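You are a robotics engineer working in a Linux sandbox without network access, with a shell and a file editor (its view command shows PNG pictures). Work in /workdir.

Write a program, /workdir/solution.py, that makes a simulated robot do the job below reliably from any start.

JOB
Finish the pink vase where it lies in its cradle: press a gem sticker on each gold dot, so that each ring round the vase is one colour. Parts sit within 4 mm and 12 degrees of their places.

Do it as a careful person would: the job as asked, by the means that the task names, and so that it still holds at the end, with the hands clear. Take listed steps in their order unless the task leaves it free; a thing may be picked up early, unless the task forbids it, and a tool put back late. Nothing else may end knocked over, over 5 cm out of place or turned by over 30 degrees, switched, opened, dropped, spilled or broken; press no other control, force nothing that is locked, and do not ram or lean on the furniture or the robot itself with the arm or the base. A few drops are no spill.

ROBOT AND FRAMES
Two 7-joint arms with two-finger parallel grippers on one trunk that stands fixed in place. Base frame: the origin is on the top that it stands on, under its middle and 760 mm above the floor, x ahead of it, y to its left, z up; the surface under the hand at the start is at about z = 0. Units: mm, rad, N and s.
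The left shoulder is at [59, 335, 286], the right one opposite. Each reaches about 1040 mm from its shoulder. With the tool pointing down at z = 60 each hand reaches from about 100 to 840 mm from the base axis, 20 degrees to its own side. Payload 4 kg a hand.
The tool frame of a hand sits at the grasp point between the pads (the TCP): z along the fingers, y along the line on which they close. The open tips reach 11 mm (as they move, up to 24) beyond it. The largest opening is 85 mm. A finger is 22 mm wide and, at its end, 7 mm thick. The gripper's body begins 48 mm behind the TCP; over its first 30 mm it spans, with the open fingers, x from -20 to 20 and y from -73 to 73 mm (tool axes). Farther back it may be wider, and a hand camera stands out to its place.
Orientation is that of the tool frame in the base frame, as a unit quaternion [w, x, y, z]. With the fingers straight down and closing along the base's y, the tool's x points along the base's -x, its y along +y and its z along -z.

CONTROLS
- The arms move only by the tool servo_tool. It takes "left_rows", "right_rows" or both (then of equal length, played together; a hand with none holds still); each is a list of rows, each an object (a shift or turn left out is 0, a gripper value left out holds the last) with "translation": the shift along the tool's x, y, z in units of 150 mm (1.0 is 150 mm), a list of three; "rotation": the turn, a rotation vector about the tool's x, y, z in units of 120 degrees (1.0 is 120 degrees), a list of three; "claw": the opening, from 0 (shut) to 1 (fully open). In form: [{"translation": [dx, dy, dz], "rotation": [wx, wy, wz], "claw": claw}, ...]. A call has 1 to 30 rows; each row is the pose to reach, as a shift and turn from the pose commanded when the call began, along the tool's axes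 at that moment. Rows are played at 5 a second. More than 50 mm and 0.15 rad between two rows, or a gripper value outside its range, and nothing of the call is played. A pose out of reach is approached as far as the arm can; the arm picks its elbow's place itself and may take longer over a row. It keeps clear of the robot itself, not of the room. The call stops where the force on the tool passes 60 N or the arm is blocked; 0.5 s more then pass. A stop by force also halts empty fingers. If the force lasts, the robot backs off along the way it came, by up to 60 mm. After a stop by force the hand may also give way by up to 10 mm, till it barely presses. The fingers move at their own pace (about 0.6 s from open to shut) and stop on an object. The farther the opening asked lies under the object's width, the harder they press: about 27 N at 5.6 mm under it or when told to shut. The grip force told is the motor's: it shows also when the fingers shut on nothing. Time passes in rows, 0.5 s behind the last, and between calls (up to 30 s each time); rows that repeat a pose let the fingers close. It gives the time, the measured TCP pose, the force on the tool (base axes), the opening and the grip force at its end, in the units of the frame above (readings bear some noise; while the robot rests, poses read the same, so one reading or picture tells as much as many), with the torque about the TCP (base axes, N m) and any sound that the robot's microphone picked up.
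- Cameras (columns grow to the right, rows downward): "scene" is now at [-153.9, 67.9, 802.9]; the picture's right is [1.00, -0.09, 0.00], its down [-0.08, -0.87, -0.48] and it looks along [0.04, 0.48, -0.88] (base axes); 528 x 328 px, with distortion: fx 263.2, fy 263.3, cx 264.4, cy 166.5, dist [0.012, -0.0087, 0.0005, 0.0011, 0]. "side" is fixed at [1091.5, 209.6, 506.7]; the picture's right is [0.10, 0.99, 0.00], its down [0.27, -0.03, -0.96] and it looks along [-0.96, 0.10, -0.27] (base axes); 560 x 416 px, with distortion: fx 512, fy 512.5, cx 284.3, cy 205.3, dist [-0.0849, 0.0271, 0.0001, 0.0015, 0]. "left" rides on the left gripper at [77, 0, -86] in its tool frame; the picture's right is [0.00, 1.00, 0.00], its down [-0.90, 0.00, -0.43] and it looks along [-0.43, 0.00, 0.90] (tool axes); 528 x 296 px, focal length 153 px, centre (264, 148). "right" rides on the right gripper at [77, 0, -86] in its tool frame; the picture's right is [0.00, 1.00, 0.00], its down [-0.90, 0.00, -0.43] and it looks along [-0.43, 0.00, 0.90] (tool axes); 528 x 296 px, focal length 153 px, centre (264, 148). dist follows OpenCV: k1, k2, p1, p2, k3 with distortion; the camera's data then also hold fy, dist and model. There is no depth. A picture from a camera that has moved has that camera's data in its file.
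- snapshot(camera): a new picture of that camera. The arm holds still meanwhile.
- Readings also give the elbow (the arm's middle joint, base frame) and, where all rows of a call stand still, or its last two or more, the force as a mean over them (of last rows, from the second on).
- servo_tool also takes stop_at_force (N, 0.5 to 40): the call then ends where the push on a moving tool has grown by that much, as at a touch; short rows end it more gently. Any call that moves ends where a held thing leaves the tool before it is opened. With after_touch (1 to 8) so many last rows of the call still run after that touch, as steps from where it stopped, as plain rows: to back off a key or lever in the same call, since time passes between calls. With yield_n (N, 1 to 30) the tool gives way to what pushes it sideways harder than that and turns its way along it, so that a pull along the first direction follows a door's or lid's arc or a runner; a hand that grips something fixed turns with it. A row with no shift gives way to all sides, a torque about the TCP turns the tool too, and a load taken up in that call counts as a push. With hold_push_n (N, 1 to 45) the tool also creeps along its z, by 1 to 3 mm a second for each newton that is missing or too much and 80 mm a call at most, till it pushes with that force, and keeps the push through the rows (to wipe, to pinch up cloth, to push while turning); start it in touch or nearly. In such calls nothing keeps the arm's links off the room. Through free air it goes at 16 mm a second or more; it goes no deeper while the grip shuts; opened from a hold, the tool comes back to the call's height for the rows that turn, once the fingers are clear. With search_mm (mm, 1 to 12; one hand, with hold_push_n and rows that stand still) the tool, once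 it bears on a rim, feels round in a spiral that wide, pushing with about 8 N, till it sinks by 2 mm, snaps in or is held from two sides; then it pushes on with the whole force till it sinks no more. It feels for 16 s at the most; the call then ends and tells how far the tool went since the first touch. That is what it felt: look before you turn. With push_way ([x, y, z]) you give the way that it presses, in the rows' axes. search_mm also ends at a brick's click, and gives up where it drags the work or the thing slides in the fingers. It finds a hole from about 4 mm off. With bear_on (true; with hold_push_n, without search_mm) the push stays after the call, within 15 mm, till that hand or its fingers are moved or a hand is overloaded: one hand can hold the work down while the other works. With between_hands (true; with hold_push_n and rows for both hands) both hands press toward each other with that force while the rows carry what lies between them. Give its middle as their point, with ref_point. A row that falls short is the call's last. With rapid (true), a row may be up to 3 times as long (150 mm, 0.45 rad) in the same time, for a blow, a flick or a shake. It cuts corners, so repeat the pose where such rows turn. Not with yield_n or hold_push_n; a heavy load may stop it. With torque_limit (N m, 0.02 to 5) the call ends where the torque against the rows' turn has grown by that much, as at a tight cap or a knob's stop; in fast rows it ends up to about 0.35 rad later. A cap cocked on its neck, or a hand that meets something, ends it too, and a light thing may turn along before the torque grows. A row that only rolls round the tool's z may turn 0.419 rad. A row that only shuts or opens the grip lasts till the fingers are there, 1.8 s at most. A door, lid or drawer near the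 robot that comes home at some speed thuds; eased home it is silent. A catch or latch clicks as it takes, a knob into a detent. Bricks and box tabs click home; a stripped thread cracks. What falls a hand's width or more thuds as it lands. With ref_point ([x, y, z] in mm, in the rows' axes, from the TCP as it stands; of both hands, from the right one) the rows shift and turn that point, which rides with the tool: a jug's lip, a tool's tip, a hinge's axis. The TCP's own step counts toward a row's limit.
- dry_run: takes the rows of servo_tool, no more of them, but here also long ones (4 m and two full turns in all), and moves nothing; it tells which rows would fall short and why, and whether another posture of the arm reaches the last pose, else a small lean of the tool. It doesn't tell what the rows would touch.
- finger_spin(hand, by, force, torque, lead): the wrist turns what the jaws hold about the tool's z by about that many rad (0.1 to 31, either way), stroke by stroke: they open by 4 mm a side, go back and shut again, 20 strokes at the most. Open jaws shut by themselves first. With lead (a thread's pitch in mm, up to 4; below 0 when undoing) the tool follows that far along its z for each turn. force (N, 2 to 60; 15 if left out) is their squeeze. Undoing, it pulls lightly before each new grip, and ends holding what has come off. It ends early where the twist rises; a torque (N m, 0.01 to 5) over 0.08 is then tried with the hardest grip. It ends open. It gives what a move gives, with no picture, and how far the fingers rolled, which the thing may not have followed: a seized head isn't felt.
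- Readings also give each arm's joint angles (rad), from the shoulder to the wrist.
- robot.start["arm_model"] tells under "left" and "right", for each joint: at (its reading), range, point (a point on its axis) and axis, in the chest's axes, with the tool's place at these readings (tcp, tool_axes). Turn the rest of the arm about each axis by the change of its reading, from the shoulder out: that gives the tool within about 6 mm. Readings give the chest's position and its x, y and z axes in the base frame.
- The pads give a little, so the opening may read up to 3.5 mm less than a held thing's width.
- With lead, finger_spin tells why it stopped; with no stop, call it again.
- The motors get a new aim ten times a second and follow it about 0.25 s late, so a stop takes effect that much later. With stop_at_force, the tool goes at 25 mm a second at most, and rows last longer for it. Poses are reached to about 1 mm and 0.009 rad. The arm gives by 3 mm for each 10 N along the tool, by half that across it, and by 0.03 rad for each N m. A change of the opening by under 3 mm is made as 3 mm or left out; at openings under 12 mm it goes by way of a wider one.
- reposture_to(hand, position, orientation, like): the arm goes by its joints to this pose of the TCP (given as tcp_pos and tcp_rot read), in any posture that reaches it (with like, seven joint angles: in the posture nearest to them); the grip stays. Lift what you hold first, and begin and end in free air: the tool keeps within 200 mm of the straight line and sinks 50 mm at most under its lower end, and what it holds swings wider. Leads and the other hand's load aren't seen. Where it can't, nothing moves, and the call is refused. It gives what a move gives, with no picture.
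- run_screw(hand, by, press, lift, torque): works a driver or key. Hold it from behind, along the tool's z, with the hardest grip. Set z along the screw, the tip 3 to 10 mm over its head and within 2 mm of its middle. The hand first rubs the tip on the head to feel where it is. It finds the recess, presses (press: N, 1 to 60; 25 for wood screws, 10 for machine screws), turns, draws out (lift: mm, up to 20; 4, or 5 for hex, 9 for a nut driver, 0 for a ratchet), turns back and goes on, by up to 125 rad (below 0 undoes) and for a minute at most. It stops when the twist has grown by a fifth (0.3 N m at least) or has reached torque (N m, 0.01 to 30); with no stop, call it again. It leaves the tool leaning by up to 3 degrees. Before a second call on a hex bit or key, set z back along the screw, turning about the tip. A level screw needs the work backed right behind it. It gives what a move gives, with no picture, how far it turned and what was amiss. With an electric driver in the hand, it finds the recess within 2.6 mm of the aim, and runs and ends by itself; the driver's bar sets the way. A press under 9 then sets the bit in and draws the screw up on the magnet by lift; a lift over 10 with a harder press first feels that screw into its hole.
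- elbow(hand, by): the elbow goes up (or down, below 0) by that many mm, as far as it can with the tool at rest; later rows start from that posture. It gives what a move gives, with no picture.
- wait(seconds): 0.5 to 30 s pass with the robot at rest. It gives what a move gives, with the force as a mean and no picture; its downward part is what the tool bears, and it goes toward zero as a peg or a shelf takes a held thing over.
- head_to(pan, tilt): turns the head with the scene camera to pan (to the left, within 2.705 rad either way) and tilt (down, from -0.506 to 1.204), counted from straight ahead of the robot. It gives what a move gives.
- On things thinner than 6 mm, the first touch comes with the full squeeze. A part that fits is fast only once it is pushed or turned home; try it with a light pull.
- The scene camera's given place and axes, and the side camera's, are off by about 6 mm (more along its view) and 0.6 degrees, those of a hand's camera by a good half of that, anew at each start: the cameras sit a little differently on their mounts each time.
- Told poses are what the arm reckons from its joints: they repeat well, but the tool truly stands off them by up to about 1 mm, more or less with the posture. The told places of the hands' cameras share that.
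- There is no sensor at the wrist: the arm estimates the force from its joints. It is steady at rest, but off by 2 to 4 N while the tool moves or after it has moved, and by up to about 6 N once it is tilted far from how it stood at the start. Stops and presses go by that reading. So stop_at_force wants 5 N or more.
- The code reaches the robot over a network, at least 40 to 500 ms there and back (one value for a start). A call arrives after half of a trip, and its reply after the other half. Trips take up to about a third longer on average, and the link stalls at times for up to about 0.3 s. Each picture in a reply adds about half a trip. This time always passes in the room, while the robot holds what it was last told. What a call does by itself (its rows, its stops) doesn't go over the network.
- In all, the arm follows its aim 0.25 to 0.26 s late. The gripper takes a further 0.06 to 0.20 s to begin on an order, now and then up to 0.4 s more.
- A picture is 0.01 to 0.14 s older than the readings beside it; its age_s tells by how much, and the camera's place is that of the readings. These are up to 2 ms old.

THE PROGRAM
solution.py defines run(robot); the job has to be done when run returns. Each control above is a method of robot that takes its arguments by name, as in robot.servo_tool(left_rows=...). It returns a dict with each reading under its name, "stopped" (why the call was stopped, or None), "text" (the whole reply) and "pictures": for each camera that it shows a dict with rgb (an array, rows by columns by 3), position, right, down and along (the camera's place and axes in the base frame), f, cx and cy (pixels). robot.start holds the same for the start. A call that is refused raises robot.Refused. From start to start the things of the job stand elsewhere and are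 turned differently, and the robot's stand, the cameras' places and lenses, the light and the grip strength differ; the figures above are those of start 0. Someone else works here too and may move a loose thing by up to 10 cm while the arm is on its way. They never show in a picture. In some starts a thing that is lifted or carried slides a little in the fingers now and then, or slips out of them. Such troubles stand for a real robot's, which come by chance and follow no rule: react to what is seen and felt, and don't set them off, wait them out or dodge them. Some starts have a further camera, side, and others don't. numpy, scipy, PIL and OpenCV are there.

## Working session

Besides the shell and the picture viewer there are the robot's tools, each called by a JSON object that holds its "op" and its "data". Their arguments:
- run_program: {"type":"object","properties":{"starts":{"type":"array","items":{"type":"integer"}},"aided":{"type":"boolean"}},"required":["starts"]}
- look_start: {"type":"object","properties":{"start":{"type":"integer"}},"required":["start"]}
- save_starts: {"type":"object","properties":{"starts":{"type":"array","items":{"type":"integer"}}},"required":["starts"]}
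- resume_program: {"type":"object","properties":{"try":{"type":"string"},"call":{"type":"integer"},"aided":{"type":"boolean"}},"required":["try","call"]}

Start 0 reads:
clock: 0.0
left_tcp_pos: [393.5, 555.0, 362.5]
left_tcp_rot: [0.0, -0.001, 1.0, 0.0]
left_contact_force: [0.0, 0.0, 0.0]
left_ft_torque: [0.0, 0.0, 0.0]
left_width: 85.1
left_finger_force: 0.0
left_joint angles: [-0.204, 0.22, 0.51, 1.452, -0.106, 1.497, -2.431]
left_elbow: [152.0, 355.1, 696.0]
right_tcp_pos: [374.7, 35.6, 326.1]
right_tcp_rot: [0.001, 0.0, 1.0, 0.001]
right_contact_force: [0.0, 0.0, 0.0]
right_ft_torque: [0.0, 0.0, 0.0]
right_width: 85.1
right_finger_force: 0.1
right_joint angles: [0.859, 0.415, 0.002, 1.269, -0.002, 1.457, 2.285]
right_elbow: [175.2, -205.1, 671.0]
chest position: [0.0, -0.1, 285.6]
chest axes: [[1.0, -0.0002, 0.0], [0.0002, 1.0, 0.0], [0.0, 0.0, 1.0]]
head pan, tilt: [1.482, 1.068]
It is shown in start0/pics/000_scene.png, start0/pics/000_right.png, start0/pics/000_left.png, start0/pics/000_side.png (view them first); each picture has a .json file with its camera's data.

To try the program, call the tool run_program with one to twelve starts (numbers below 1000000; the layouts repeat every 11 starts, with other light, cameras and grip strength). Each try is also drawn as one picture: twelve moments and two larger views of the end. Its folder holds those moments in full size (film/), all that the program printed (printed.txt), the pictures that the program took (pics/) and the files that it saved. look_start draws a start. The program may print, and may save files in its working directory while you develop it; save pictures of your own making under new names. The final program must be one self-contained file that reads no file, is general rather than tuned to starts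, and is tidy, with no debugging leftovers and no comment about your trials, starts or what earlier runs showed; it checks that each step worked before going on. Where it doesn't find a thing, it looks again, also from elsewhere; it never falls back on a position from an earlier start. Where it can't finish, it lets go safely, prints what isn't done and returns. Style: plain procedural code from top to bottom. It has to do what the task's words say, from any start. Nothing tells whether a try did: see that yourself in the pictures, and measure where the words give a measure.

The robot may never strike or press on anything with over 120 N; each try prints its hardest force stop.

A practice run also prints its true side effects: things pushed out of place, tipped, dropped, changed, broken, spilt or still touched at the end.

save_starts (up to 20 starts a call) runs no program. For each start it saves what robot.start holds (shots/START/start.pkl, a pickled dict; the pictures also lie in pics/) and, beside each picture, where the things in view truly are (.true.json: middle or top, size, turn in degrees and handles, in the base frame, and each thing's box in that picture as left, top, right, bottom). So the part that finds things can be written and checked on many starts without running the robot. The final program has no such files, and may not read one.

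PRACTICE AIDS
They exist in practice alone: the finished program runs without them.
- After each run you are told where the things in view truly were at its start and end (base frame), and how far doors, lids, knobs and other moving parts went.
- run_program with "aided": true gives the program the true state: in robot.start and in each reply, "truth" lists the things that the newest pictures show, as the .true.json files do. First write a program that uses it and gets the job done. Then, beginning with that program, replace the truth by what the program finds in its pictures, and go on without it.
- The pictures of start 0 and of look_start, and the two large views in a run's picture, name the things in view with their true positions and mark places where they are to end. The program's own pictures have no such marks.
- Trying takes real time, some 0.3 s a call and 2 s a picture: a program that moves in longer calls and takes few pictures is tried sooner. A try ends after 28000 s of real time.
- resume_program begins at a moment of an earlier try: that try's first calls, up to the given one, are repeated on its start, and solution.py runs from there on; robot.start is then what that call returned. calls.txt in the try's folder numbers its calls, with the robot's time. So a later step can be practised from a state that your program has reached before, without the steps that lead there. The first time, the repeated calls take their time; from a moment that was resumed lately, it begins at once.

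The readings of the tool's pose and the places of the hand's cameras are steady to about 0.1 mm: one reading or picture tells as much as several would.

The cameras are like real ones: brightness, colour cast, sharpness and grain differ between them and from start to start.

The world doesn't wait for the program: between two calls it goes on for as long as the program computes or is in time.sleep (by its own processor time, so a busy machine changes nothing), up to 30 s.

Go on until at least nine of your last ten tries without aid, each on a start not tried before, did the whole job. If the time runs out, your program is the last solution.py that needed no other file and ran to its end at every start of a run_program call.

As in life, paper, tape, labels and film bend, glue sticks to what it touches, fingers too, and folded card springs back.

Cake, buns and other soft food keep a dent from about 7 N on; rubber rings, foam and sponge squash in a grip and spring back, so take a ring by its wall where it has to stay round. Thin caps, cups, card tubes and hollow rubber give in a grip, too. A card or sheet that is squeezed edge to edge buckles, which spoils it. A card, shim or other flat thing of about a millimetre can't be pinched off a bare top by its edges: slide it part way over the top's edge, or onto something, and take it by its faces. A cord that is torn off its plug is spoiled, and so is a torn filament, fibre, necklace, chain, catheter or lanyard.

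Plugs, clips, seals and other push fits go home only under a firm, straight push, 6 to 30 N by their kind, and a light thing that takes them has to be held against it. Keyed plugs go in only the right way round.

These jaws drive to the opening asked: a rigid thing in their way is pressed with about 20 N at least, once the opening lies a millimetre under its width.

```bash
cd /workdir; ls -laR . | head -50; cat start0/pics/*.json; nproc; free -g; python3 -c "import cv2, scipy, numpy; print(cv2.__version__, scipy.__version__, numpy.__version__)"
```

```text
.:
total 16
drwxr-xr-x  4 agent agent 4096 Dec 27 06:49 .
drwxr-xr-x 22 root  root  4096 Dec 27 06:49 ..
drwxr-xr-x  2 agent agent 4096 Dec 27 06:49 pics
drwxr-xr-x  3 agent agent 4096 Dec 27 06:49 start0

./pics:
total 8
drwxr-xr-x 2 agent agent 4096 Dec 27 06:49 .
drwxr-xr-x 4 agent agent 4096 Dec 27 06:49 ..

./start0:
total 12
drwxr-xr-x 3 agent agent 4096 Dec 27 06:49 .
drwxr-xr-x 4 agent agent 4096 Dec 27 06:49 ..
drwxr-xr-x 2 agent agent 4096 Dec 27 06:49 pics

./start0/pics:
total 1044
drwxr-xr-x 2 agent agent   4096 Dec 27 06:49 .
drwxr-xr-x 3 agent agent   4096 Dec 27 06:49 ..
-rw-r--r-- 1 agent agent    191 Jan  1  1970 000_left.json
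-rw-r--r-- 1 agent agent 227546 Jan  1  1970 000_left.png
-rw-r--r-- 1 agent agent    189 Jan  1  1970 000_right.json
-rw-r--r-- 1 agent agent 222758 Jan  1  1970 000_right.png
-rw-r--r-- 1 agent agent    271 Jan  1  1970 000_scene.json
-rw-r--r-- 1 agent agent 267629 Jan  1  1970 000_scene.png
-rw-r--r-- 1 agent agent    272 Jan  1  1970 000_side.json
-rw-r--r-- 1 agent agent 318157 Jan  1  1970 000_side.png
{"position": [317.1, 554.8, 448.4], "right": [-0.0025, 1.0, 0.0011], "down": [0.9025, 0.0018, 0.4307], "along": [0.4307, 0.002, -0.9025], "f": 152.6, "cx": 264.0, "cy": 148.0, "age_s": 0.041}{"position": [297.7, 34.9, 412.5], "right": [0.0001, 1.0, 0.0018], "down": [0.9019, -0.0008, 0.432], "along": [0.432, 0.0016, -0.9019], "f": 152.6, "cx": 264.0, "cy": 148.0, "age_s": 0.029}{"position": [-153.9, 67.9, 802.9], "right": [0.9961, -0.0887, 0.0], "down": [-0.0777, -0.8725, -0.4824], "along": [0.0428, 0.4804, -0.876], "f": 263.2, "cx": 264.4, "cy": 166.5, "fy": 263.3, "dist": [0.012, -0.0087, 0.0005, 0.0011, 0], "model": "radial", "age_s": 0.015}{"position": [1091.5, 209.6, 506.7], "right": [0.1029, 0.9947, 0.0], "down": [0.2728, -0.0282, -0.9617], "along": [-0.9565, 0.0989, -0.2743], "f": 512.0, "cx": 284.3, "cy": 205.3, "fy": 512.5, "dist": [-0.0849, 0.0271, 0.0001, 0.0015, 0], "model": "radial", "age_s": 0.04}2
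               total        used        free      shared  buff/cache   available
Mem:               3           0           3           0           0           3
Swap:              0           0           0
4.12.0 1.16.1 2.3.5
```

View /workdir/start0/pics/000_scene.png

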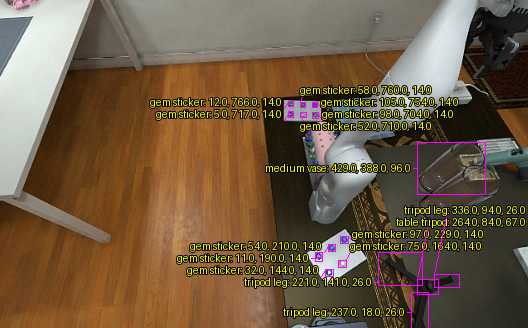

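View /workdir/start0/pics/000_right.png

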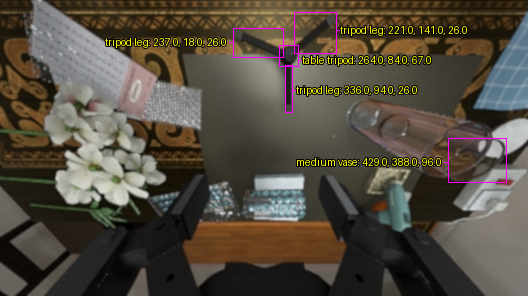

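View /workdir/start0/pics/000_left.png

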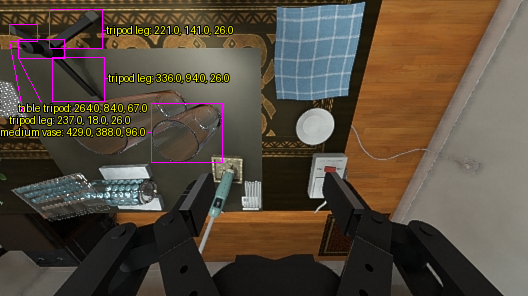

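View /workdir/start0/pics/000_side.png

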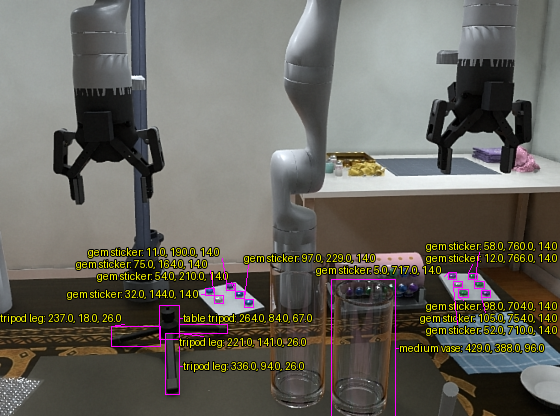

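{"op": "save_starts", "data": {"starts": [0,1,2,3,4,5,6,7,8,9,10,11,12,13,14,15,16,17,18,19]}}

```text
shots/0: start.pkl, pics/000_scene.true.json, pics/000_right.true.json, pics/000_left.true.json, pics/000_side.true.json
shots/1: start.pkl, pics/000_scene.true.json, pics/000_right.true.json, pics/000_left.true.json, pics/000_side.true.json
shots/2: start.pkl, pics/000_scene.true.json, pics/000_right.true.json, pics/000_left.true.json, pics/000_side.true.json
shots/3: start.pkl, pics/000_scene.true.json, pics/000_right.true.json, pics/000_left.true.json, pics/000_side.true.json
shots/4: start.pkl, pics/000_scene.true.json, pics/000_right.true.json, pics/000_left.true.json, pics/000_side.true.json
shots/5: start.pkl, pics/000_scene.true.json, pics/000_right.true.json, pics/000_left.true.json, pics/000_side.true.json
shots/6: start.pkl, pics/000_scene.true.json, pics/000_right.true.json, pics/000_left.true.json, pics/000_side.true.json
shots/7: start.pkl, pics/000_scene.true.json, pics/000_right.true.json, pics/000_left.true.json, pics/000_side.true.json
shots/8: start.pkl, pics/000_scene.true.json, pics/000_right.true.json, pics/000_left.true.json, pics/000_side.true.json
shots/9: start.pkl, pics/000_scene.true.json, pics/000_right.true.json, pics/000_left.true.json, pics/000_side.true.json
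shots/10: start.pkl, pics/000_scene.true.json, pics/000_right.true.json, pics/000_left.true.json, pics/000_side.true.json
shots/11: start.pkl, pics/000_scene.true.json, pics/000_right.true.json, pics/000_left.true.json, pics/000_side.true.json
shots/12: start.pkl, pics/000_scene.true.json, pics/000_right.true.json, pics/000_left.true.json, pics/000_side.true.json
shots/13: start.pkl, pics/000_scene.true.json, pics/000_right.true.json, pics/000_left.true.json, pics/000_side.true.json
shots/14: start.pkl, pics/000_scene.true.json, pics/000_right.true.json, pics/000_left.true.json, pics/000_side.true.json
shots/15: start.pkl, pics/000_scene.true.json, pics/000_right.true.json, pics/000_left.true.json, pics/000_side.true.json
shots/16: start.pkl, pics/000_scene.true.json, pics/000_right.true.json, pics/000_left.true.json, pics/000_side.true.json
shots/17: start.pkl, pics/000_scene.true.json, pics/000_right.true.json, pics/000_left.true.json, pics/000_side.true.json
shots/18: start.pkl, pics/000_scene.true.json, pics/000_right.true.json, pics/000_left.true.json, pics/000_side.true.json
shots/19: start.pkl, pics/000_scene.true.json, pics/000_right.true.json, pics/000_left.true.json, pics/000_side.true.json
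```

{"op": "look_start", "data": {"start": 1}}

```text
clock: 0.0
left_tcp_pos: [457.8, -48.2, 378.9]
left_tcp_rot: [0.001, -0.001, 1.0, -0.001]
left_contact_force: [0.0, 0.0, 0.0]
left_ft_torque: [0.0, 0.0, 0.0]
left_width: 85.1
left_finger_force: 0.3
left_joint angles: [0.742, 0.604, -0.042, 0.787, 0.024, 1.747, 2.37]
left_elbow: [240.1, 173.2, 632.0]
right_tcp_pos: [403.0, -532.6, 317.1]
right_tcp_rot: [0.001, 0.0, 1.0, 0.0]
right_contact_force: [0.0, 0.0, 0.0]
right_ft_torque: [0.0, 0.0, 0.0]
right_width: 85.1
right_finger_force: 0.0
right_joint angles: [-0.136, 0.229, 0.513, 1.588, -0.115, 1.354, -2.478]
right_elbow: [157.0, -349.2, 695.0]
chest position: [0.1, -0.0, 285.9]
chest axes: [[1.0, 0.0004, 0.0], [-0.0004, 1.0, 0.0], [0.0, 0.0, 1.0]]
head pan, tilt: [-1.396, 1.166]
pictures: runs/002_start1/pics/000_scene.png, runs/002_start1/pics/000_right.png, runs/002_start1/pics/000_left.png, runs/002_start1/pics/000_side.png
```

```bash
cd /workdir; cat shots/0/pics/000_scene.true.json; echo; cat shots/0/pics/000_side.true.json; echo; python3 -c "
import pickle
d=pickle.load(open('shots/0/start.pkl','rb'))
for k,v in d.items():
    if k=='pictures':
        for c,p in v.items(): print(c,{a:(b if a!='rgb' else b.shape) for a,b in p.items()})
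    else: print(k,':',v)
"; ls shots/0/pics
```

```text
{"time_s": 0.0, "things": [{"name": "gem sticker", "centre": [5.0, 717.0, 14.0], "size": [20.0, 20.0, 11.0], "yaw": -98.0, "tilt": 0, "foot_top_z": [9.0, 20.0], "box": [288, 111, 293, 117]}, {"name": "gem sticker", "centre": [54.0, 210.0, 14.0], "size": [20.0, 20.0, 11.0], "yaw": -65.0, "tilt": 0, "foot_top_z": [9.0, 20.0], "box": [328, 244, 335, 251]}, {"name": "gem sticker", "centre": [12.0, 766.0, 14.0], "size": [20.0, 20.0, 11.0], "yaw": -98.0, "tilt": 0, "foot_top_z": [9.0, 20.0], "box": [288, 101, 293, 106]}, {"name": "gem sticker", "centre": [75.0, 164.0, 14.0], "size": [20.0, 20.0, 11.0], "yaw": -65.0, "tilt": 0, "foot_top_z": [9.0, 20.0], "box": [338, 260, 346, 267]}, {"name": "gem sticker", "centre": [98.0, 704.0, 14.0], "size": [20.0, 20.0, 11.0], "yaw": -98.0, "tilt": 0, "foot_top_z": [9.0, 20.0], "box": [312, 112, 318, 118]}, {"name": "gem sticker", "centre": [97.0, 229.0, 14.0], "size": [20.0, 20.0, 11.0], "yaw": -65.0, "tilt": 0, "foot_top_z": [9.0, 20.0], "box": [340, 236, 348, 243]}, {"name": "gem sticker", "centre": [105.0, 754.0, 14.0], "size": [20.0, 20.0, 11.0], "yaw": -98.0, "tilt": 0, "foot_top_z": [9.0, 20.0], "box": [312, 102, 317, 107]}, {"name": "gem sticker", "centre": [11.0, 190.0, 14.0], "size": [20.0, 20.0, 11.0], "yaw": -65.0, "tilt": 0, "foot_top_z": [9.0, 20.0], "box": [315, 252, 322, 261]}, {"name": "gem sticker", "centre": [32.0, 144.0, 14.0], "size": [20.0, 20.0, 11.0], "yaw": -65.0, "tilt": 0, "foot_top_z": [9.0, 20.0], "box": [325, 269, 333, 276]}, {"name": "gem sticker", "centre": [58.0, 760.0, 14.0], "size": [20.0, 20.0, 11.0], "yaw": -98.0, "tilt": 0, "foot_top_z": [9.0, 20.0], "box": [300, 102, 305, 107]}, {"name": "gem sticker", "centre": [52.0, 710.0, 14.0], "size": [20.0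, 20.0, 11.0], "yaw": -98.0, "tilt": 0, "foot_top_z": [9.0, 20.0], "box": [300, 112, 306, 117]}, {"name": "table tripod", "centre": [264.0, 84.0, 67.0], "size": [34.0, 34.0, 58.0], "yaw": 8.0, "tilt": 0, "foot_top_z": [38.0, 96.0], "box": [417, 279, 438, 294]}, {"name": "tripod leg", "centre": [336.0, 94.0, 26.0], "moves": "turns", "axis": [-0.13, 0.99, 0.0], "pivot": [276.0, 86.0, 50.0], "now": -0.0, "shut_open": [0.0, 62.0], "box": [434, 274, 459, 287]}, {"name": "tripod leg", "centre": [237.0, 18.0, 26.0], "moves": "turns", "axis": [0.92, -0.38, 0.0], "pivot": [260.0, 73.0, 50.0], "now": -0.0, "shut_open": [0.0, 62.0], "box": [411, 292, 428, 335]}, {"name": "medium vase", "centre": [429.0, 388.0, 96.0], "size": [84.0, 84.0, 190.0], "yaw": -90.0, "tilt": 0, "foot_top_z": [1.0, 191.0], "box": [417, 142, 485, 194]}, {"name": "tripod leg", "centre": [221.0, 141.0, 26.0], "moves": "turns", "axis": [-0.79, -0.61, 0.0], "pivot": [257.0, 94.0, 50.0], "now": -0.0, "shut_open": [0.0, 62.0], "box": [378, 252, 422, 285]}]}
{"time_s": 0.0, "things": [{"name": "gem sticker", "centre": [5.0, 717.0, 14.0], "size": [20.0, 20.0, 11.0], "yaw": -98.0, "tilt": 0, "foot_top_z": [9.0, 20.0], "box": [448, 272, 456, 279]}, {"name": "gem sticker", "centre": [54.0, 210.0, 14.0], "size": [20.0, 20.0, 11.0], "yaw": -65.0, "tilt": 0, "foot_top_z": [9.0, 20.0], "box": [235, 291, 244, 298]}, {"name": "gem sticker", "centre": [12.0, 766.0, 14.0], "size": [20.0, 20.0, 11.0], "yaw": -98.0, "tilt": 0, "foot_top_z": [9.0, 20.0], "box": [468, 273, 477, 279]}, {"name": "gem sticker", "centre": [75.0, 164.0, 14.0], "size": [20.0, 20.0, 11.0], "yaw": -65.0, "tilt": 0, "foot_top_z": [9.0, 20.0], "box": [214, 295, 223, 303]}, {"name": "gem sticker", "centre": [98.0, 704.0, 14.0], "size": [20.0, 20.0, 11.0], "yaw":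 -98.0, "tilt": 0, "foot_top_z": [9.0, 20.0], "box": [458, 289, 468, 297]}, {"name": "gem sticker", "centre": [97.0, 229.0, 14.0], "size": [20.0, 20.0, 11.0], "yaw": -65.0, "tilt": 0, "foot_top_z": [9.0, 20.0], "box": [244, 299, 253, 307]}, {"name": "gem sticker", "centre": [105.0, 754.0, 14.0], "size": [20.0, 20.0, 11.0], "yaw": -98.0, "tilt": 0, "foot_top_z": [9.0, 20.0], "box": [481, 290, 490, 297]}, {"name": "gem sticker", "centre": [11.0, 190.0, 14.0], "size": [20.0, 20.0, 11.0], "yaw": -65.0, "tilt": 0, "foot_top_z": [9.0, 20.0], "box": [226, 283, 235, 290]}, {"name": "gem sticker", "centre": [32.0, 144.0, 14.0], "size": [20.0, 20.0, 11.0], "yaw": -65.0, "tilt": 0, "foot_top_z": [9.0, 20.0], "box": [205, 288, 214, 295]}, {"name": "gem sticker", "centre": [58.0, 760.0, 14.0], "size": [20.0, 20.0, 11.0], "yaw": -98.0, "tilt": 0, "foot_top_z": [9.0, 20.0], "box": [474, 281, 484, 288]}, {"name": "gem sticker", "centre": [52.0, 710.0, 14.0], "size": [20.0, 20.0, 11.0], "yaw": -98.0, "tilt": 0, "foot_top_z": [9.0, 20.0], "box": [453, 281, 462, 287]}, {"name": "table tripod", "centre": [264.0, 84.0, 67.0], "size": [34.0, 34.0, 58.0], "yaw": 8.0, "tilt": 0, "foot_top_z": [38.0, 96.0], "box": [159, 305, 179, 339]}, {"name": "tripod leg", "centre": [336.0, 94.0, 26.0], "moves": "turns", "axis": [-0.13, 0.99, 0.0], "pivot": [276.0, 86.0, 50.0], "now": -0.0, "shut_open": [0.0, 62.0], "box": [165, 333, 179, 394]}, {"name": "tripod leg", "centre": [237.0, 18.0, 26.0], "moves": "turns", "axis": [0.92, -0.38, 0.0], "pivot": [260.0, 73.0, 50.0], "now": -0.0, "shut_open": [0.0, 62.0], "box": [111, 326, 160, 346]}, {"name": "medium vase", "centre": [429.0, 388.0, 96.0], "size": [84.0, 84.0, 190.0], "yaw": -90.0, "tilt": 0, "foot_top_z": [1.0, 191.0], "box": [331, 279, 395, 419]}, {"name":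 "tripod leg", "centre": [221.0, 141.0, 26.0], "moves": "turns", "axis": [-0.79, -0.61, 0.0], "pivot": [257.0, 94.0, 50.0], "now": -0.0, "shut_open": [0.0, 62.0], "box": [179, 324, 227, 333]}]}
stopped : None
text : clock: 0.0
left_tcp_pos: [393.5, 555.0, 362.5]
left_tcp_rot: [0.0, -0.001, 1.0, 0.0]
left_contact_force: [0.0, 0.0, 0.0]
left_ft_torque: [0.0, 0.0, 0.0]
left_width: 85.1
left_finger_force: 0.0
left_joint angles: [-0.204, 0.22, 0.51, 1.452, -0.106, 1.497, -2.431]
left_elbow: [152.0, 355.1, 696.0]
right_tcp_pos: [374.7, 35.6, 326.1]
right_tcp_rot: [0.001, 0.0, 1.0, 0.001]
right_contact_force: [0.0, 0.0, 0.0]
right_ft_torque: [0.0, 0.0, 0.0]
right_width: 85.1
right_finger_force: 0.1
right_joint angles: [0.859, 0.415, 0.002, 1.269, -0.002, 1.457, 2.285]
right_elbow: [175.2, -205.1, 671.0]
chest position: [0.0, -0.1, 285.6]
chest axes: [[1.0, -0.0002, 0.0], [0.0002, 1.0, 0.0], [0.0, 0.0, 1.0]]
head pan, tilt: [1.482, 1.068]
clock : 0.0
left_tcp_pos : [393.5, 555.0, 362.5]
left_tcp_rot : [0.0, -0.001, 1.0, 0.0]
left_contact_force : [0.0, 0.0, 0.0]
left_ft_torque : [0.0, 0.0, 0.0]
left_width : 85.1
left_finger_force : 0.0
left_joint angles : [-0.204, 0.22, 0.51, 1.452, -0.106, 1.497, -2.431]
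left_elbow : [152.0, 355.1, 696.0]
right_tcp_pos : [374.7, 35.6, 326.1]
right_tcp_rot : [0.001, 0.0, 1.0, 0.001]
right_contact_force : [0.0, 0.0, 0.0]
right_ft_torque : [0.0, 0.0, 0.0]
right_width : 85.1
right_finger_force : 0.1
right_joint angles : [0.859, 0.415, 0.002, 1.269, -0.002, 1.457, 2.285]
right_elbow : [175.2, -205.1, 671.0]
chest position : [0.0, -0.1, 285.6]
chest axes : [[1.0, -0.0002, 0.0], [0.0002, 1.0, 0.0], [0.0, 0.0, 1.0]]
head pan, tilt : [1.482, 1.068]
scene {'position': array([-153.9,   67.9,  802.9]), 'right': array([ 0.9961, -0.0887,  0.    ]), 'down': array([-0.0777, -0.8725, -0.4824]), 'along': array([ 0.0428,  0.4804, -0.876 ]), 'f': 263.2, 'cx': 264.4, 'cy': 166.5, 'fy': 263.3, 'dist': array([ 0.012 , -0.0087,  0.0005,  0.0011,  0.    ]), 'model': 'radial', 'age_s': 0.015, 'rgb': (328, 528, 3)}
right {'position': array([297.7,  34.9, 412.5]), 'right': array([1.0e-04, 1.0e+00, 1.8e-03]), 'down': array([ 9.019e-01, -8.000e-04,  4.320e-01]), 'along': array([ 0.432 ,  0.0016, -0.9019]), 'f': 152.6, 'cx': 264.0, 'cy': 148.0, 'age_s': 0.029, 'rgb': (296, 528, 3)}
left {'position': array([317.1, 554.8, 448.4]), 'right': array([-0.0025,  1.    ,  0.0011]), 'down': array([0.9025, 0.0018, 0.4307]), 'along': array([ 0.4307,  0.002 , -0.9025]), 'f': 152.6, 'cx': 264.0, 'cy': 148.0, 'age_s': 0.041, 'rgb': (296, 528, 3)}
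side {'position': array([1091.5,  209.6,  506.7]), 'right': array([0.1029, 0.9947, 0.    ]), 'down': array([ 0.2728, -0.0282, -0.9617]), 'along': array([-0.9565,  0.0989, -0.2743]), 'f': 512.0, 'cx': 284.3, 'cy': 205.3, 'fy': 512.5, 'dist': array([-0.0849,  0.0271,  0.0001,  0.0015,  0.    ]), 'model': 'radial', 'age_s': 0.04, 'rgb': (416, 560, 3)}
arm_model : {'left': {'at': [-0.20508, 0.22044, 0.50911, 1.45124, -0.10629, 1.49802, -2.43194], 'range': [[-3.05433, 3.05433], [-2.19911, 2.19911], [-3.05433, 3.05433], [0.03491, 2.53073], [-3.05433, 3.05433], [-2.04204, 2.04204], [-3.05433, 3.05433]], 'point': [[60.0, 330.0, -128.3], [58.9, 335.3, 0.0], [102.6, 350.9, 205.3], [151.8, 355.4, 409.9], [313.3, 486.3, 394.0], [393.4, 555.2, 386.2], [393.4, 555.1, 218.8]], 'axis': [[0.0, 0.0, -1.0], [-0.2036, 0.979, 0.0], [0.2141, 0.0445, 0.9758], [-0.6435, 0.758, 0.1066], [0.7552, 0.6514, -0.0732], [-0.6531, 0.7573, 0.0007], [-0.0008, 0.0003, -1.0]], 'slides': [False, False, False, False, False, False, False], 'tcp': [393.3, 555.2, 76.7], 'tool_axes': [[-1.0, -0.0021, 0.0008], [-0.0021, 1.0, 0.0003], [-0.0008, 0.0003, -1.0]]}, 'right': {'at': [0.85888, 0.41469, 0.00192, 1.26816, -0.00087, 1.45718, 2.28446], 'range': [[-3.05433, 3.05433], [-2.19911, 2.19911], [-3.05433, 3.05433], [0.03491, 2.53073], [-3.05433, 3.05433], [-2.04204, 2.04204], [-3.05433, 3.05433]], 'point': [[60.0, -330.0, -128.3], [64.1, -333.5, 0.0], [124.3, -273.5, 192.6], [174.8, -205.1, 385.1], [305.6, -44.4, 361.8], [374.4, 35.3, 350.0], [374.4, 35.6, 182.5]], 'axis': [[0.0, 0.0, 1.0], [-0.7571, 0.6533, 0.0], [-0.2633, -0.3051, -0.9152], [-0.7559, 0.6547, -0.0008], [-0.6506, -0.7511, 0.1118], [-0.7559, 0.6547, 0.0001], [-0.0009, -0.0013, 1.0]], 'slides': [False, False, False, False, False, False, False], 'tcp':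 [374.6, 35.8, 40.5], 'tool_axes': [[-1.0, 0.0003, -0.0009], [0.0002, 1.0, 0.0013], [0.0009, 0.0013, -1.0]]}}
000_left.json
000_left.png
000_left.true.json
000_right.json
000_right.png
000_right.true.json
000_scene.json
000_scene.png
000_scene.true.json
000_side.json
000_side.png
000_side.true.json
```

View /workdir/runs/002_start1/pics/000_scene.png

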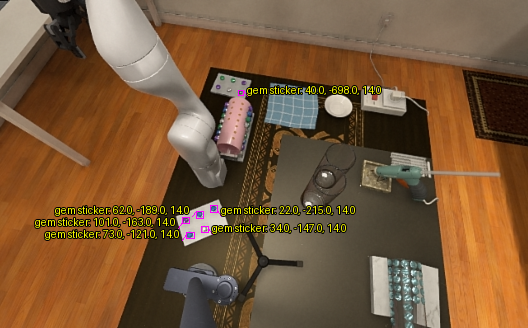

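View /workdir/runs/002_start1/pics/000_side.png

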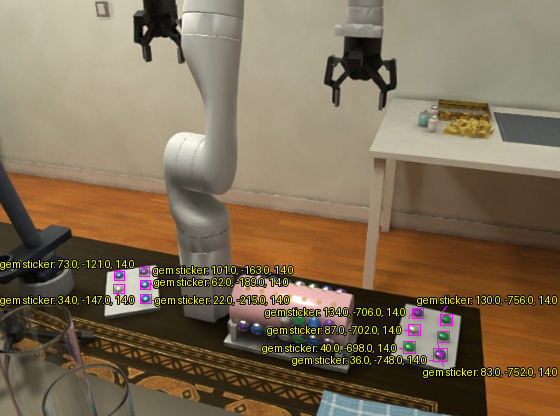

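```bash
cd /workdir; mkdir -p dev; cat > dev/mont.py <<'E'
import pickle, numpy as np, cv2, json
def mont(ims, n):
    h=max(i.shape[0] for i in ims); w=max(i.shape[1] for i in ims)
    out=np.zeros((h*((len(ims)+n-1)//n), w*n,3),np.uint8)
    for k,i in enumerate(ims):
        out[(k//n)*h:(k//n)*h+i.shape[0],(k%n)*w:(k%n)*w+i.shape[1]]=i
    return out
if __name__=='__main__':
  for cam in ['scene','side']:
    ims=[]
    for s in range(12):
        d=pickle.load(open(f'shots/{s}/start.pkl','rb'))
        if cam not in d['pictures']: continue
        im=d['pictures'][cam]['rgb'][:,:,::-1].copy()
        cv2.putText(im,str(s),(5,20),0,0.7,(0,255,255),2)
        ims.append(im)
    cv2.imwrite(f'dev/m_{cam}.png',mont(ims,3))
  for s in range(20):
    d=pickle.load(open(f'shots/{s}/start.pkl','rb'))
    print(s,d['left_tcp_pos'],d['right_tcp_pos'],d['head pan, tilt'],d['pictures']['scene']['position'],d['chest position'], list(d['pictures']), d['arm_model']['left']['point'][0])
    names={}
    for c in d['pictures']:
        for t in json.load(open(f'shots/{s}/pics/000_{c}.true.json'))['things']:
            names[(t['name'],tuple(t.get('centre',t.get('top',[]))))]=t
    if s<11:
      for k,t in sorted(names.items()):
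        print('    ',k,t.get('size'),t.get('yaw'),t.get('tilt'))
E
python3 dev/mont.py
```

```text
0 [393.5, 555.0, 362.5] [374.7, 35.6, 326.1] [1.482, 1.068] [-153.9   67.9  802.9] [0.0, -0.1, 285.6] ['scene', 'right', 'left', 'side'] [60.0, 330.0, -128.3]
     ('gem sticker', (5.0, 717.0, 14.0)) [20.0, 20.0, 11.0] -98.0 0
     ('gem sticker', (11.0, 190.0, 14.0)) [20.0, 20.0, 11.0] -65.0 0
     ('gem sticker', (12.0, 766.0, 14.0)) [20.0, 20.0, 11.0] -98.0 0
     ('gem sticker', (32.0, 144.0, 14.0)) [20.0, 20.0, 11.0] -65.0 0
     ('gem sticker', (52.0, 710.0, 14.0)) [20.0, 20.0, 11.0] -98.0 0
     ('gem sticker', (54.0, 210.0, 14.0)) [20.0, 20.0, 11.0] -65.0 0
     ('gem sticker', (58.0, 760.0, 14.0)) [20.0, 20.0, 11.0] -98.0 0
     ('gem sticker', (75.0, 164.0, 14.0)) [20.0, 20.0, 11.0] -65.0 0
     ('gem sticker', (97.0, 229.0, 14.0)) [20.0, 20.0, 11.0] -65.0 0
     ('gem sticker', (98.0, 704.0, 14.0)) [20.0, 20.0, 11.0] -98.0 0
     ('gem sticker', (105.0, 754.0, 14.0)) [20.0, 20.0, 11.0] -98.0 0
     ('medium vase', (429.0, 388.0, 96.0)) [84.0, 84.0, 190.0] -90.0 0
     ('table tripod', (264.0, 84.0, 67.0)) [34.0, 34.0, 58.0] 8.0 0
     ('tripod leg', (221.0, 141.0, 26.0)) None None None
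     ('tripod leg', (237.0, 18.0, 26.0)) None None None
     ('tripod leg', (336.0, 94.0, 26.0)) None None None
1 [457.8, -48.2, 378.9] [403.0, -532.6, 317.1] [-1.396, 1.166] [-149.4  -59.9  796.5] [0.1, -0.0, 285.9] ['scene', 'right', 'left', 'side'] [60.0, 330.0, -128.3]
     ('gem sticker', (22.0, -215.0, 14.0)) [20.0, 20.0, 11.0] 124.0 0
     ('gem sticker', (34.0, -147.0, 14.0)) [20.0, 20.0, 11.0] 124.0 0
     ('gem sticker', (36.0, -748.0, 14.0)) [20.0, 20.0, 11.0] 85.0 0
     ('gem sticker', (40.0, -698.0, 14.0)) [20.0, 20.0, 11.0] 85.0 0
     ('gem sticker', (62.0, -189.0, 14.0)) [20.0, 20.0, 11.0] 124.0 0
     ('gem sticker', (73.0, -121.0, 14.0)) [20.0, 20.0, 11.0] 124.0 0
     ('gem sticker', (83.0, -752.0, 14.0)) [20.0, 20.0, 11.0] 85.0 0
     ('gem sticker', (87.0, -702.0, 14.0)) [20.0, 20.0, 11.0] 85.0 0
     ('gem sticker', (101.0, -163.0, 14.0)) [20.0, 20.0, 11.0] 124.0 0
     ('gem sticker', (130.0, -756.0, 14.0)) [20.0, 20.0, 11.0] 85.0 0
     ('gem sticker', (134.0, -706.0, 14.0)) [20.0, 20.0, 11.0] 85.0 0
2 [418.3, 631.5, 335.4] [372.6, 52.4, 337.6] [1.23, 1.121] [-138.5   60.6  799.4] [-0.2, 0.1, 285.7] ['scene', 'right', 'left', 'side'] [60.0, 330.0, -128.3]
     ('gem dish', (455.0, 700.0, 12.0)) [110.0, 110.0, 24.0] -90.0 0
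     ('gem sticker', (-11.0, 760.0, 14.0)) [20.0, 20.0, 11.0] -88.0 0
     ('gem sticker', (-9.0, 710.0, 14.0)) [20.0, 20.0, 11.0] -88.0 0
     ('gem sticker', (32.0, 193.0, 14.0)) [20.0, 20.0, 11.0] -85.0 0
     ('gem sticker', (36.0, 144.0, 14.0)) [20.0, 20.0, 11.0] -85.0 0
     ('gem sticker', (36.0, 762.0, 14.0)) [20.0, 20.0, 11.0] -88.0 0
     ('gem sticker', (38.0, 712.0, 14.0)) [20.0, 20.0, 11.0] -88.0 0
     ('gem sticker', (79.0, 197.0, 14.0)) [20.0, 20.0, 11.0] -85.0 0
     ('gem sticker', (83.0, 147.0, 14.0)) [20.0, 20.0, 11.0] -85.0 0
     ('gem sticker', (83.0, 763.0, 14.0)) [20.0, 20.0, 11.0] -88.0 0
     ('gem sticker', (85.0, 714.0, 14.0)) [20.0, 20.0, 11.0] -88.0 0
     ('gem sticker', (125.0, 201.0, 14.0)) [20.0, 20.0, 11.0] -85.0 0
     ('table tripod', (264.0, 84.0, 67.0)) [34.0, 34.0, 58.0] 8.0 0
     ('tall vase', (394.0, 297.0, 113.0)) [84.0, 84.0, 225.0] -90.0 0
     ('tripod leg', (237.0, 18.0, 26.0)) None None None
     ('tripod leg', (336.0, 94.0, 26.0)) None None None
3 [365.5, 509.4, 334.3] [371.8, 54.3, 270.5] [0.717, 1.038] [-107.    46.2  804.9] [0.1, 0.0, 285.7] ['scene', 'right', 'left', 'side'] [60.0, 330.0, -128.3]
     ('gem sticker', (10.0, 160.0, 14.0)) [20.0, 20.0, 11.0] -53.0 0
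     ('gem sticker', (33.0, 725.0, 14.0)) [20.0, 20.0, 11.0] -99.0 0
     ('gem sticker', (40.0, 120.0, 14.0)) [20.0, 20.0, 11.0] -53.0 0
     ('gem sticker', (41.0, 774.0, 14.0)) [20.0, 20.0, 11.0] -99.0 0
     ('gem sticker', (48.0, 189.0, 14.0)) [20.0, 20.0, 11.0] -53.0 0
     ('gem sticker', (78.0, 149.0, 14.0)) [20.0, 20.0, 11.0] -53.0 0
     ('gem sticker', (80.0, 717.0, 14.0)) [20.0, 20.0, 11.0] -99.0 0
     ('gem sticker', (85.0, 217.0, 14.0)) [20.0, 20.0, 11.0] -53.0 0
     ('gem sticker', (88.0, 767.0, 14.0)) [20.0, 20.0, 11.0] -99.0 0
     ('gem sticker', (126.0, 710.0, 14.0)) [20.0, 20.0, 11.0] -99.0 0
     ('gem sticker', (134.0, 759.0, 14.0)) [20.0, 20.0, 11.0] -99.0 0
     ('medium vase', (429.0, 388.0, 96.0)) [84.0, 84.0, 190.0] -90.0 0
     ('table tripod', (264.0, 84.0, 67.0)) [34.0, 34.0, 58.0] 8.0 0
     ('tripod leg', (221.0, 141.0, 26.0)) None None None
     ('tripod leg', (237.0, 18.0, 26.0)) None None None
     ('tripod leg', (336.0, 94.0, 26.0)) None None None
4 [451.7, -87.6, 293.5] [391.6, -493.7, 328.5] [-0.794, 1.122] [-115.1  -45.8  799.2] [-0.0, -0.0, 285.8] ['scene', 'right', 'left', 'side'] [60.0, 330.0, -128.3]
     ('gem sticker', (17.0, -217.0, 14.0)) [20.0, 20.0, 11.0] 96.0 0
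     ('gem sticker', (50.0, -748.0, 14.0)) [20.0, 20.0, 11.0] 86.0 0
     ('gem sticker', (54.0, -699.0, 14.0)) [20.0, 20.0, 11.0] 86.0 0
     ('gem sticker', (59.0, -163.0, 14.0)) [20.0, 20.0, 11.0] 96.0 0
     ('gem sticker', (64.0, -212.0, 14.0)) [20.0, 20.0, 11.0] 96.0 0
     ('gem sticker', (97.0, -752.0, 14.0)) [20.0, 20.0, 11.0] 86.0 0
     ('gem sticker', (101.0, -702.0, 14.0)) [20.0, 20.0, 11.0] 86.0 0
     ('gem sticker', (106.0, -158.0, 14.0)) [20.0, 20.0, 11.0] 96.0 0
     ('gem sticker', (111.0, -207.0, 14.0)) [20.0, 20.0, 11.0] 96.0 0
     ('gem sticker', (144.0, -755.0, 14.0)) [20.0, 20.0, 11.0] 86.0 0
     ('gem sticker', (148.0, -706.0, 14.0)) [20.0, 20.0, 11.0] 86.0 0
5 [454.9, -67.3, 391.2] [384.4, -474.9, 389.3] [-0.771, 1.119] [-113.8  -44.8  799.5] [0.1, 0.0, 285.7] ['scene', 'right', 'left', 'side'] [60.0, 330.0, -128.3]
     ('gem sticker', (-7.0, -196.0, 14.0)) [20.0, 20.0, 11.0] 69.0 0
     ('gem sticker', (37.0, -212.0, 14.0)) [20.0, 20.0, 11.0] 69.0 0
     ('gem sticker', (53.0, -769.0, 14.0)) [20.0, 20.0, 11.0] 90.0 0
     ('gem sticker', (53.0, -719.0, 14.0)) [20.0, 20.0, 11.0] 90.0 0
     ('gem sticker', (55.0, -166.0, 14.0)) [20.0, 20.0, 11.0] 69.0 0
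     ('gem sticker', (81.0, -229.0, 14.0)) [20.0, 20.0, 11.0] 69.0 0
     ('gem sticker', (99.0, -182.0, 14.0)) [20.0, 20.0, 11.0] 69.0 0
     ('gem sticker', (100.0, -769.0, 14.0)) [20.0, 20.0, 11.0] 90.0 0
     ('gem sticker', (100.0, -719.0, 14.0)) [20.0, 20.0, 11.0] 90.0 0
     ('gem sticker', (147.0, -770.0, 14.0)) [20.0, 20.0, 11.0] 90.0 0
     ('gem sticker', (147.0, -720.0, 14.0)) [20.0, 20.0, 11.0] 90.0 0
6 [396.3, 574.6, 390.6] [373.8, 41.8, 291.1] [1.527, 1.157] [-157.3   61.5  797. ] [0.0, 0.0, 285.7] ['scene', 'right', 'left', 'side'] [60.0, 330.0, -128.3]
     ('gem sticker', (20.0, 706.0, 14.0)) [20.0, 20.0, 11.0] -94.0 0
     ('gem sticker', (23.0, 756.0, 14.0)) [20.0, 20.0, 11.0] -94.0 0
     ('gem sticker', (39.0, 181.0, 14.0)) [20.0, 20.0, 11.0] -102.0 0
     ('gem sticker', (50.0, 230.0, 14.0)) [20.0, 20.0, 11.0] -102.0 0
     ('gem sticker', (66.0, 703.0, 14.0)) [20.0, 20.0, 11.0] -94.0 0
     ('gem sticker', (70.0, 753.0, 14.0)) [20.0, 20.0, 11.0] -94.0 0
     ('gem sticker', (85.0, 171.0, 14.0)) [20.0, 20.0, 11.0] -102.0 0
     ('gem sticker', (96.0, 220.0, 14.0)) [20.0, 20.0, 11.0] -102.0 0
     ('gem sticker', (113.0, 700.0, 14.0)) [20.0, 20.0, 11.0] -94.0 0
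     ('gem sticker', (117.0, 750.0, 14.0)) [20.0, 20.0, 11.0] -94.0 0
     ('gem sticker', (142.0, 210.0, 14.0)) [20.0, 20.0, 11.0] -102.0 0
     ('table tripod', (264.0, 84.0, 67.0)) [34.0, 34.0, 58.0] 8.0 0
     ('tall vase', (394.0, 297.0, 113.0)) [84.0, 84.0, 225.0] -90.0 0
     ('tripod leg', (221.0, 141.0, 26.0)) None None None
     ('tripod leg', (237.0, 18.0, 26.0)) None None None
     ('tripod leg', (336.0, 94.0, 26.0)) None None None
7 [376.5, 501.5, 370.1] [370.3, 65.6, 327.8] [1.419, 1.133] [-150.4   62.6  798.6] [-0.0, 0.2, 285.8] ['scene', 'right', 'left', 'side'] [60.0, 330.0, -128.3]
     ('gem sticker', (-1.0, 235.0, 14.0)) [20.0, 20.0, 11.0] -87.0 0
     ('gem sticker', (1.0, 185.0, 14.0)) [20.0, 20.0, 11.0] -87.0 0
     ('gem sticker', (29.0, 708.0, 14.0)) [20.0, 20.0, 11.0] -96.0 0
     ('gem sticker', (35.0, 757.0, 14.0)) [20.0, 20.0, 11.0] -96.0 0
     ('gem sticker', (46.0, 238.0, 14.0)) [20.0, 20.0, 11.0] -87.0 0
     ('gem sticker', (48.0, 188.0, 14.0)) [20.0, 20.0, 11.0] -87.0 0
     ('gem sticker', (76.0, 703.0, 14.0)) [20.0, 20.0, 11.0] -96.0 0
     ('gem sticker', (82.0, 752.0, 14.0)) [20.0, 20.0, 11.0] -96.0 0
     ('gem sticker', (93.0, 240.0, 14.0)) [20.0, 20.0, 11.0] -87.0 0
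     ('gem sticker', (123.0, 697.0, 14.0)) [20.0, 20.0, 11.0] -96.0 0
     ('gem sticker', (128.0, 747.0, 14.0)) [20.0, 20.0, 11.0] -96.0 0
     ('medium vase', (429.0, 388.0, 96.0)) [84.0, 84.0, 190.0] -90.0 0
     ('table tripod', (264.0, 84.0, 67.0)) [34.0, 34.0, 58.0] 8.0 0
     ('tall vase', (394.0, 297.0, 113.0)) [84.0, 84.0, 225.0] -90.0 0
     ('tripod leg', (237.0, 18.0, 26.0)) None None None
     ('tripod leg', (336.0, 94.0, 26.0)) None None None
8 [459.9, -1.0, 383.5] [378.3, -581.4, 325.9] [-1.288, 0.955] [-138.8  -72.8  810.9] [0.1, 0.0, 285.8] ['scene', 'right', 'left', 'side'] [60.0, 330.0, -128.3]
     ('gem sticker', (6.0, -753.0, 14.0)) [20.0, 20.0, 11.0] 89.0 0
     ('gem sticker', (7.0, -703.0, 14.0)) [20.0, 20.0, 11.0] 89.0 0
     ('gem sticker', (10.0, -181.0, 14.0)) [20.0, 20.0, 11.0] 71.0 0
     ('gem sticker', (53.0, -754.0, 14.0)) [20.0, 20.0, 11.0] 89.0 0
     ('gem sticker', (54.0, -704.0, 14.0)) [20.0, 20.0, 11.0] 89.0 0
     ('gem sticker', (55.0, -197.0, 14.0)) [20.0, 20.0, 11.0] 71.0 0
     ('gem sticker', (71.0, -150.0, 14.0)) [20.0, 20.0, 11.0] 71.0 0
     ('gem sticker', (99.0, -212.0, 14.0)) [20.0, 20.0, 11.0] 71.0 0
     ('gem sticker', (100.0, -755.0, 14.0)) [20.0, 20.0, 11.0] 89.0 0
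     ('gem sticker', (101.0, -705.0, 14.0)) [20.0, 20.0, 11.0] 89.0 0
     ('gem sticker', (115.0, -165.0, 14.0)) [20.0, 20.0, 11.0] 71.0 0
9 [453.1, -76.0, 339.0] [429.8, -644.9, 294.5] [-1.143, 1.141] [-133.9  -56.9  798.1] [0.0, 0.1, 285.8] ['scene', 'right', 'left', 'side'] [60.0, 330.0, -128.3]
     ('gem sticker', (26.0, -173.0, 14.0)) [20.0, 20.0, 11.0] 61.0 0
     ('gem sticker', (29.0, -771.0, 14.0)) [20.0, 20.0, 11.0] 90.0 0
     ('gem sticker', (29.0, -721.0, 14.0)) [20.0, 20.0, 11.0] 90.0 0
     ('gem sticker', (67.0, -196.0, 14.0)) [20.0, 20.0, 11.0] 61.0 0
     ('gem sticker', (76.0, -771.0, 14.0)) [20.0, 20.0, 11.0] 90.0 0
     ('gem sticker', (76.0, -721.0, 14.0)) [20.0, 20.0, 11.0] 90.0 0
     ('gem sticker', (92.0, -153.0, 14.0)) [20.0, 20.0, 11.0] 61.0 0
     ('gem sticker', (108.0, -219.0, 14.0)) [20.0, 20.0, 11.0] 61.0 0
     ('gem sticker', (123.0, -771.0, 14.0)) [20.0, 20.0, 11.0] 90.0 0
     ('gem sticker', (123.0, -721.0, 14.0)) [20.0, 20.0, 11.0] 90.0 0
     ('gem sticker', (133.0, -176.0, 14.0)) [20.0, 20.0, 11.0] 61.0 0
10 [407.1, 476.6, 354.0] [369.7, 68.5, 323.3] [1.265, 0.944] [-137.    72.9  811.8] [-0.0, 0.1, 285.7] ['scene', 'right', 'left', 'side'] [60.0, 330.0, -128.3]
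     ('gem sticker', (-14.0, 719.0, 14.0)) [20.0, 20.0, 11.0] -99.0 0
     ('gem sticker', (-6.0, 769.0, 14.0)) [20.0, 20.0, 11.0] -99.0 0
     ('gem sticker', (33.0, 712.0, 14.0)) [20.0, 20.0, 11.0] -99.0 0
     ('gem sticker', (41.0, 761.0, 14.0)) [20.0, 20.0, 11.0] -99.0 0
     ('gem sticker', (46.0, 194.0, 14.0)) [20.0, 20.0, 11.0] -121.0 0
     ('gem sticker', (72.0, 237.0, 14.0)) [20.0, 20.0, 11.0] -121.0 0
     ('gem sticker', (79.0, 705.0, 14.0)) [20.0, 20.0, 11.0] -99.0 0
     ('gem sticker', (86.0, 170.0, 14.0)) [20.0, 20.0, 11.0] -121.0 0
     ('gem sticker', (87.0, 754.0, 14.0)) [20.0, 20.0, 11.0] -99.0 0
     ('gem sticker', (112.0, 212.0, 14.0)) [20.0, 20.0, 11.0] -121.0 0
     ('gem sticker', (152.0, 188.0, 14.0)) [20.0, 20.0, 11.0] -121.0 0
     ('medium vase', (429.0, 388.0, 96.0)) [84.0, 84.0, 190.0] -90.0 0
     ('table tripod', (264.0, 84.0, 67.0)) [34.0, 34.0, 58.0] 8.0 0
     ('tall vase', (394.0, 297.0, 113.0)) [84.0, 84.0, 225.0] -90.0 0
     ('tripod leg', (237.0, 18.0, 26.0)) None None None
     ('tripod leg', (336.0, 94.0, 26.0)) None None None
11 [378.4, 500.7, 377.7] [373.3, 48.0, 334.2] [0.96, 1.075] [-121.2   55.4  802.4] [0.2, 0.1, 285.9] ['scene', 'right', 'left', 'side'] [60.0, 330.0, -128.3]
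12 [543.0, -23.1, 324.8] [375.0, -393.1, 317.9] [-0.876, 1.018] [-114.1  -55.1  806.4] [-0.0, -0.0, 285.7] ['scene', 'right', 'left', 'side'] [60.0, 330.0, -128.3]
13 [348.9, 473.1, 391.6] [375.7, 18.9, 377.6] [1.101, 1.065] [-129.1   60.9  803. ] [0.1, -0.1, 285.7] ['scene', 'right', 'left', 'side'] [60.0, 330.0, -128.3]
14 [390.4, 437.4, 375.6] [372.0, 56.0, 353.1] [0.974, 1.124] [-124.    52.9  799.2] [0.1, 0.1, 285.9] ['scene', 'right', 'left', 'side'] [60.0, 330.0, -128.3]
15 [452.3, -83.4, 269.9] [446.0, -582.1, 305.7] [-1.374, 1.025] [-146.1  -69.8  805.9] [0.2, -0.1, 286.0] ['scene', 'right', 'left', 'side'] [60.0, 330.0, -128.3]
16 [459.7, -5.2, 360.2] [381.5, -497.6, 317.5] [-0.948, 1.03] [-118.7  -57.5  805.5] [-0.2, 0.0, 285.8] ['scene', 'right', 'left', 'side'] [60.0, 330.0, -128.3]
17 [405.9, 477.2, 325.1] [376.4, 6.8, 301.2] [1.243, 1.079] [-138.3   63.7  802.1] [0.0, -0.1, 285.7] ['scene', 'right', 'left', 'side'] [60.0, 330.0, -128.3]
18 [427.4, 491.5, 332.5] [376.4, 0.3, 335.8] [1.381, 1.171] [-148.6   59.2  796.2] [0.0, -0.1, 285.8] ['scene', 'right', 'left', 'side'] [60.0, 330.0, -128.3]
19 [459.1, -21.3, 359.8] [367.3, -559.0, 390.6] [-0.705, 0.99] [-104.   -47.7  808.4] [-0.0, -0.1, 285.6] ['scene', 'right', 'left', 'side'] [60.0, 330.0, -128.3]
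```

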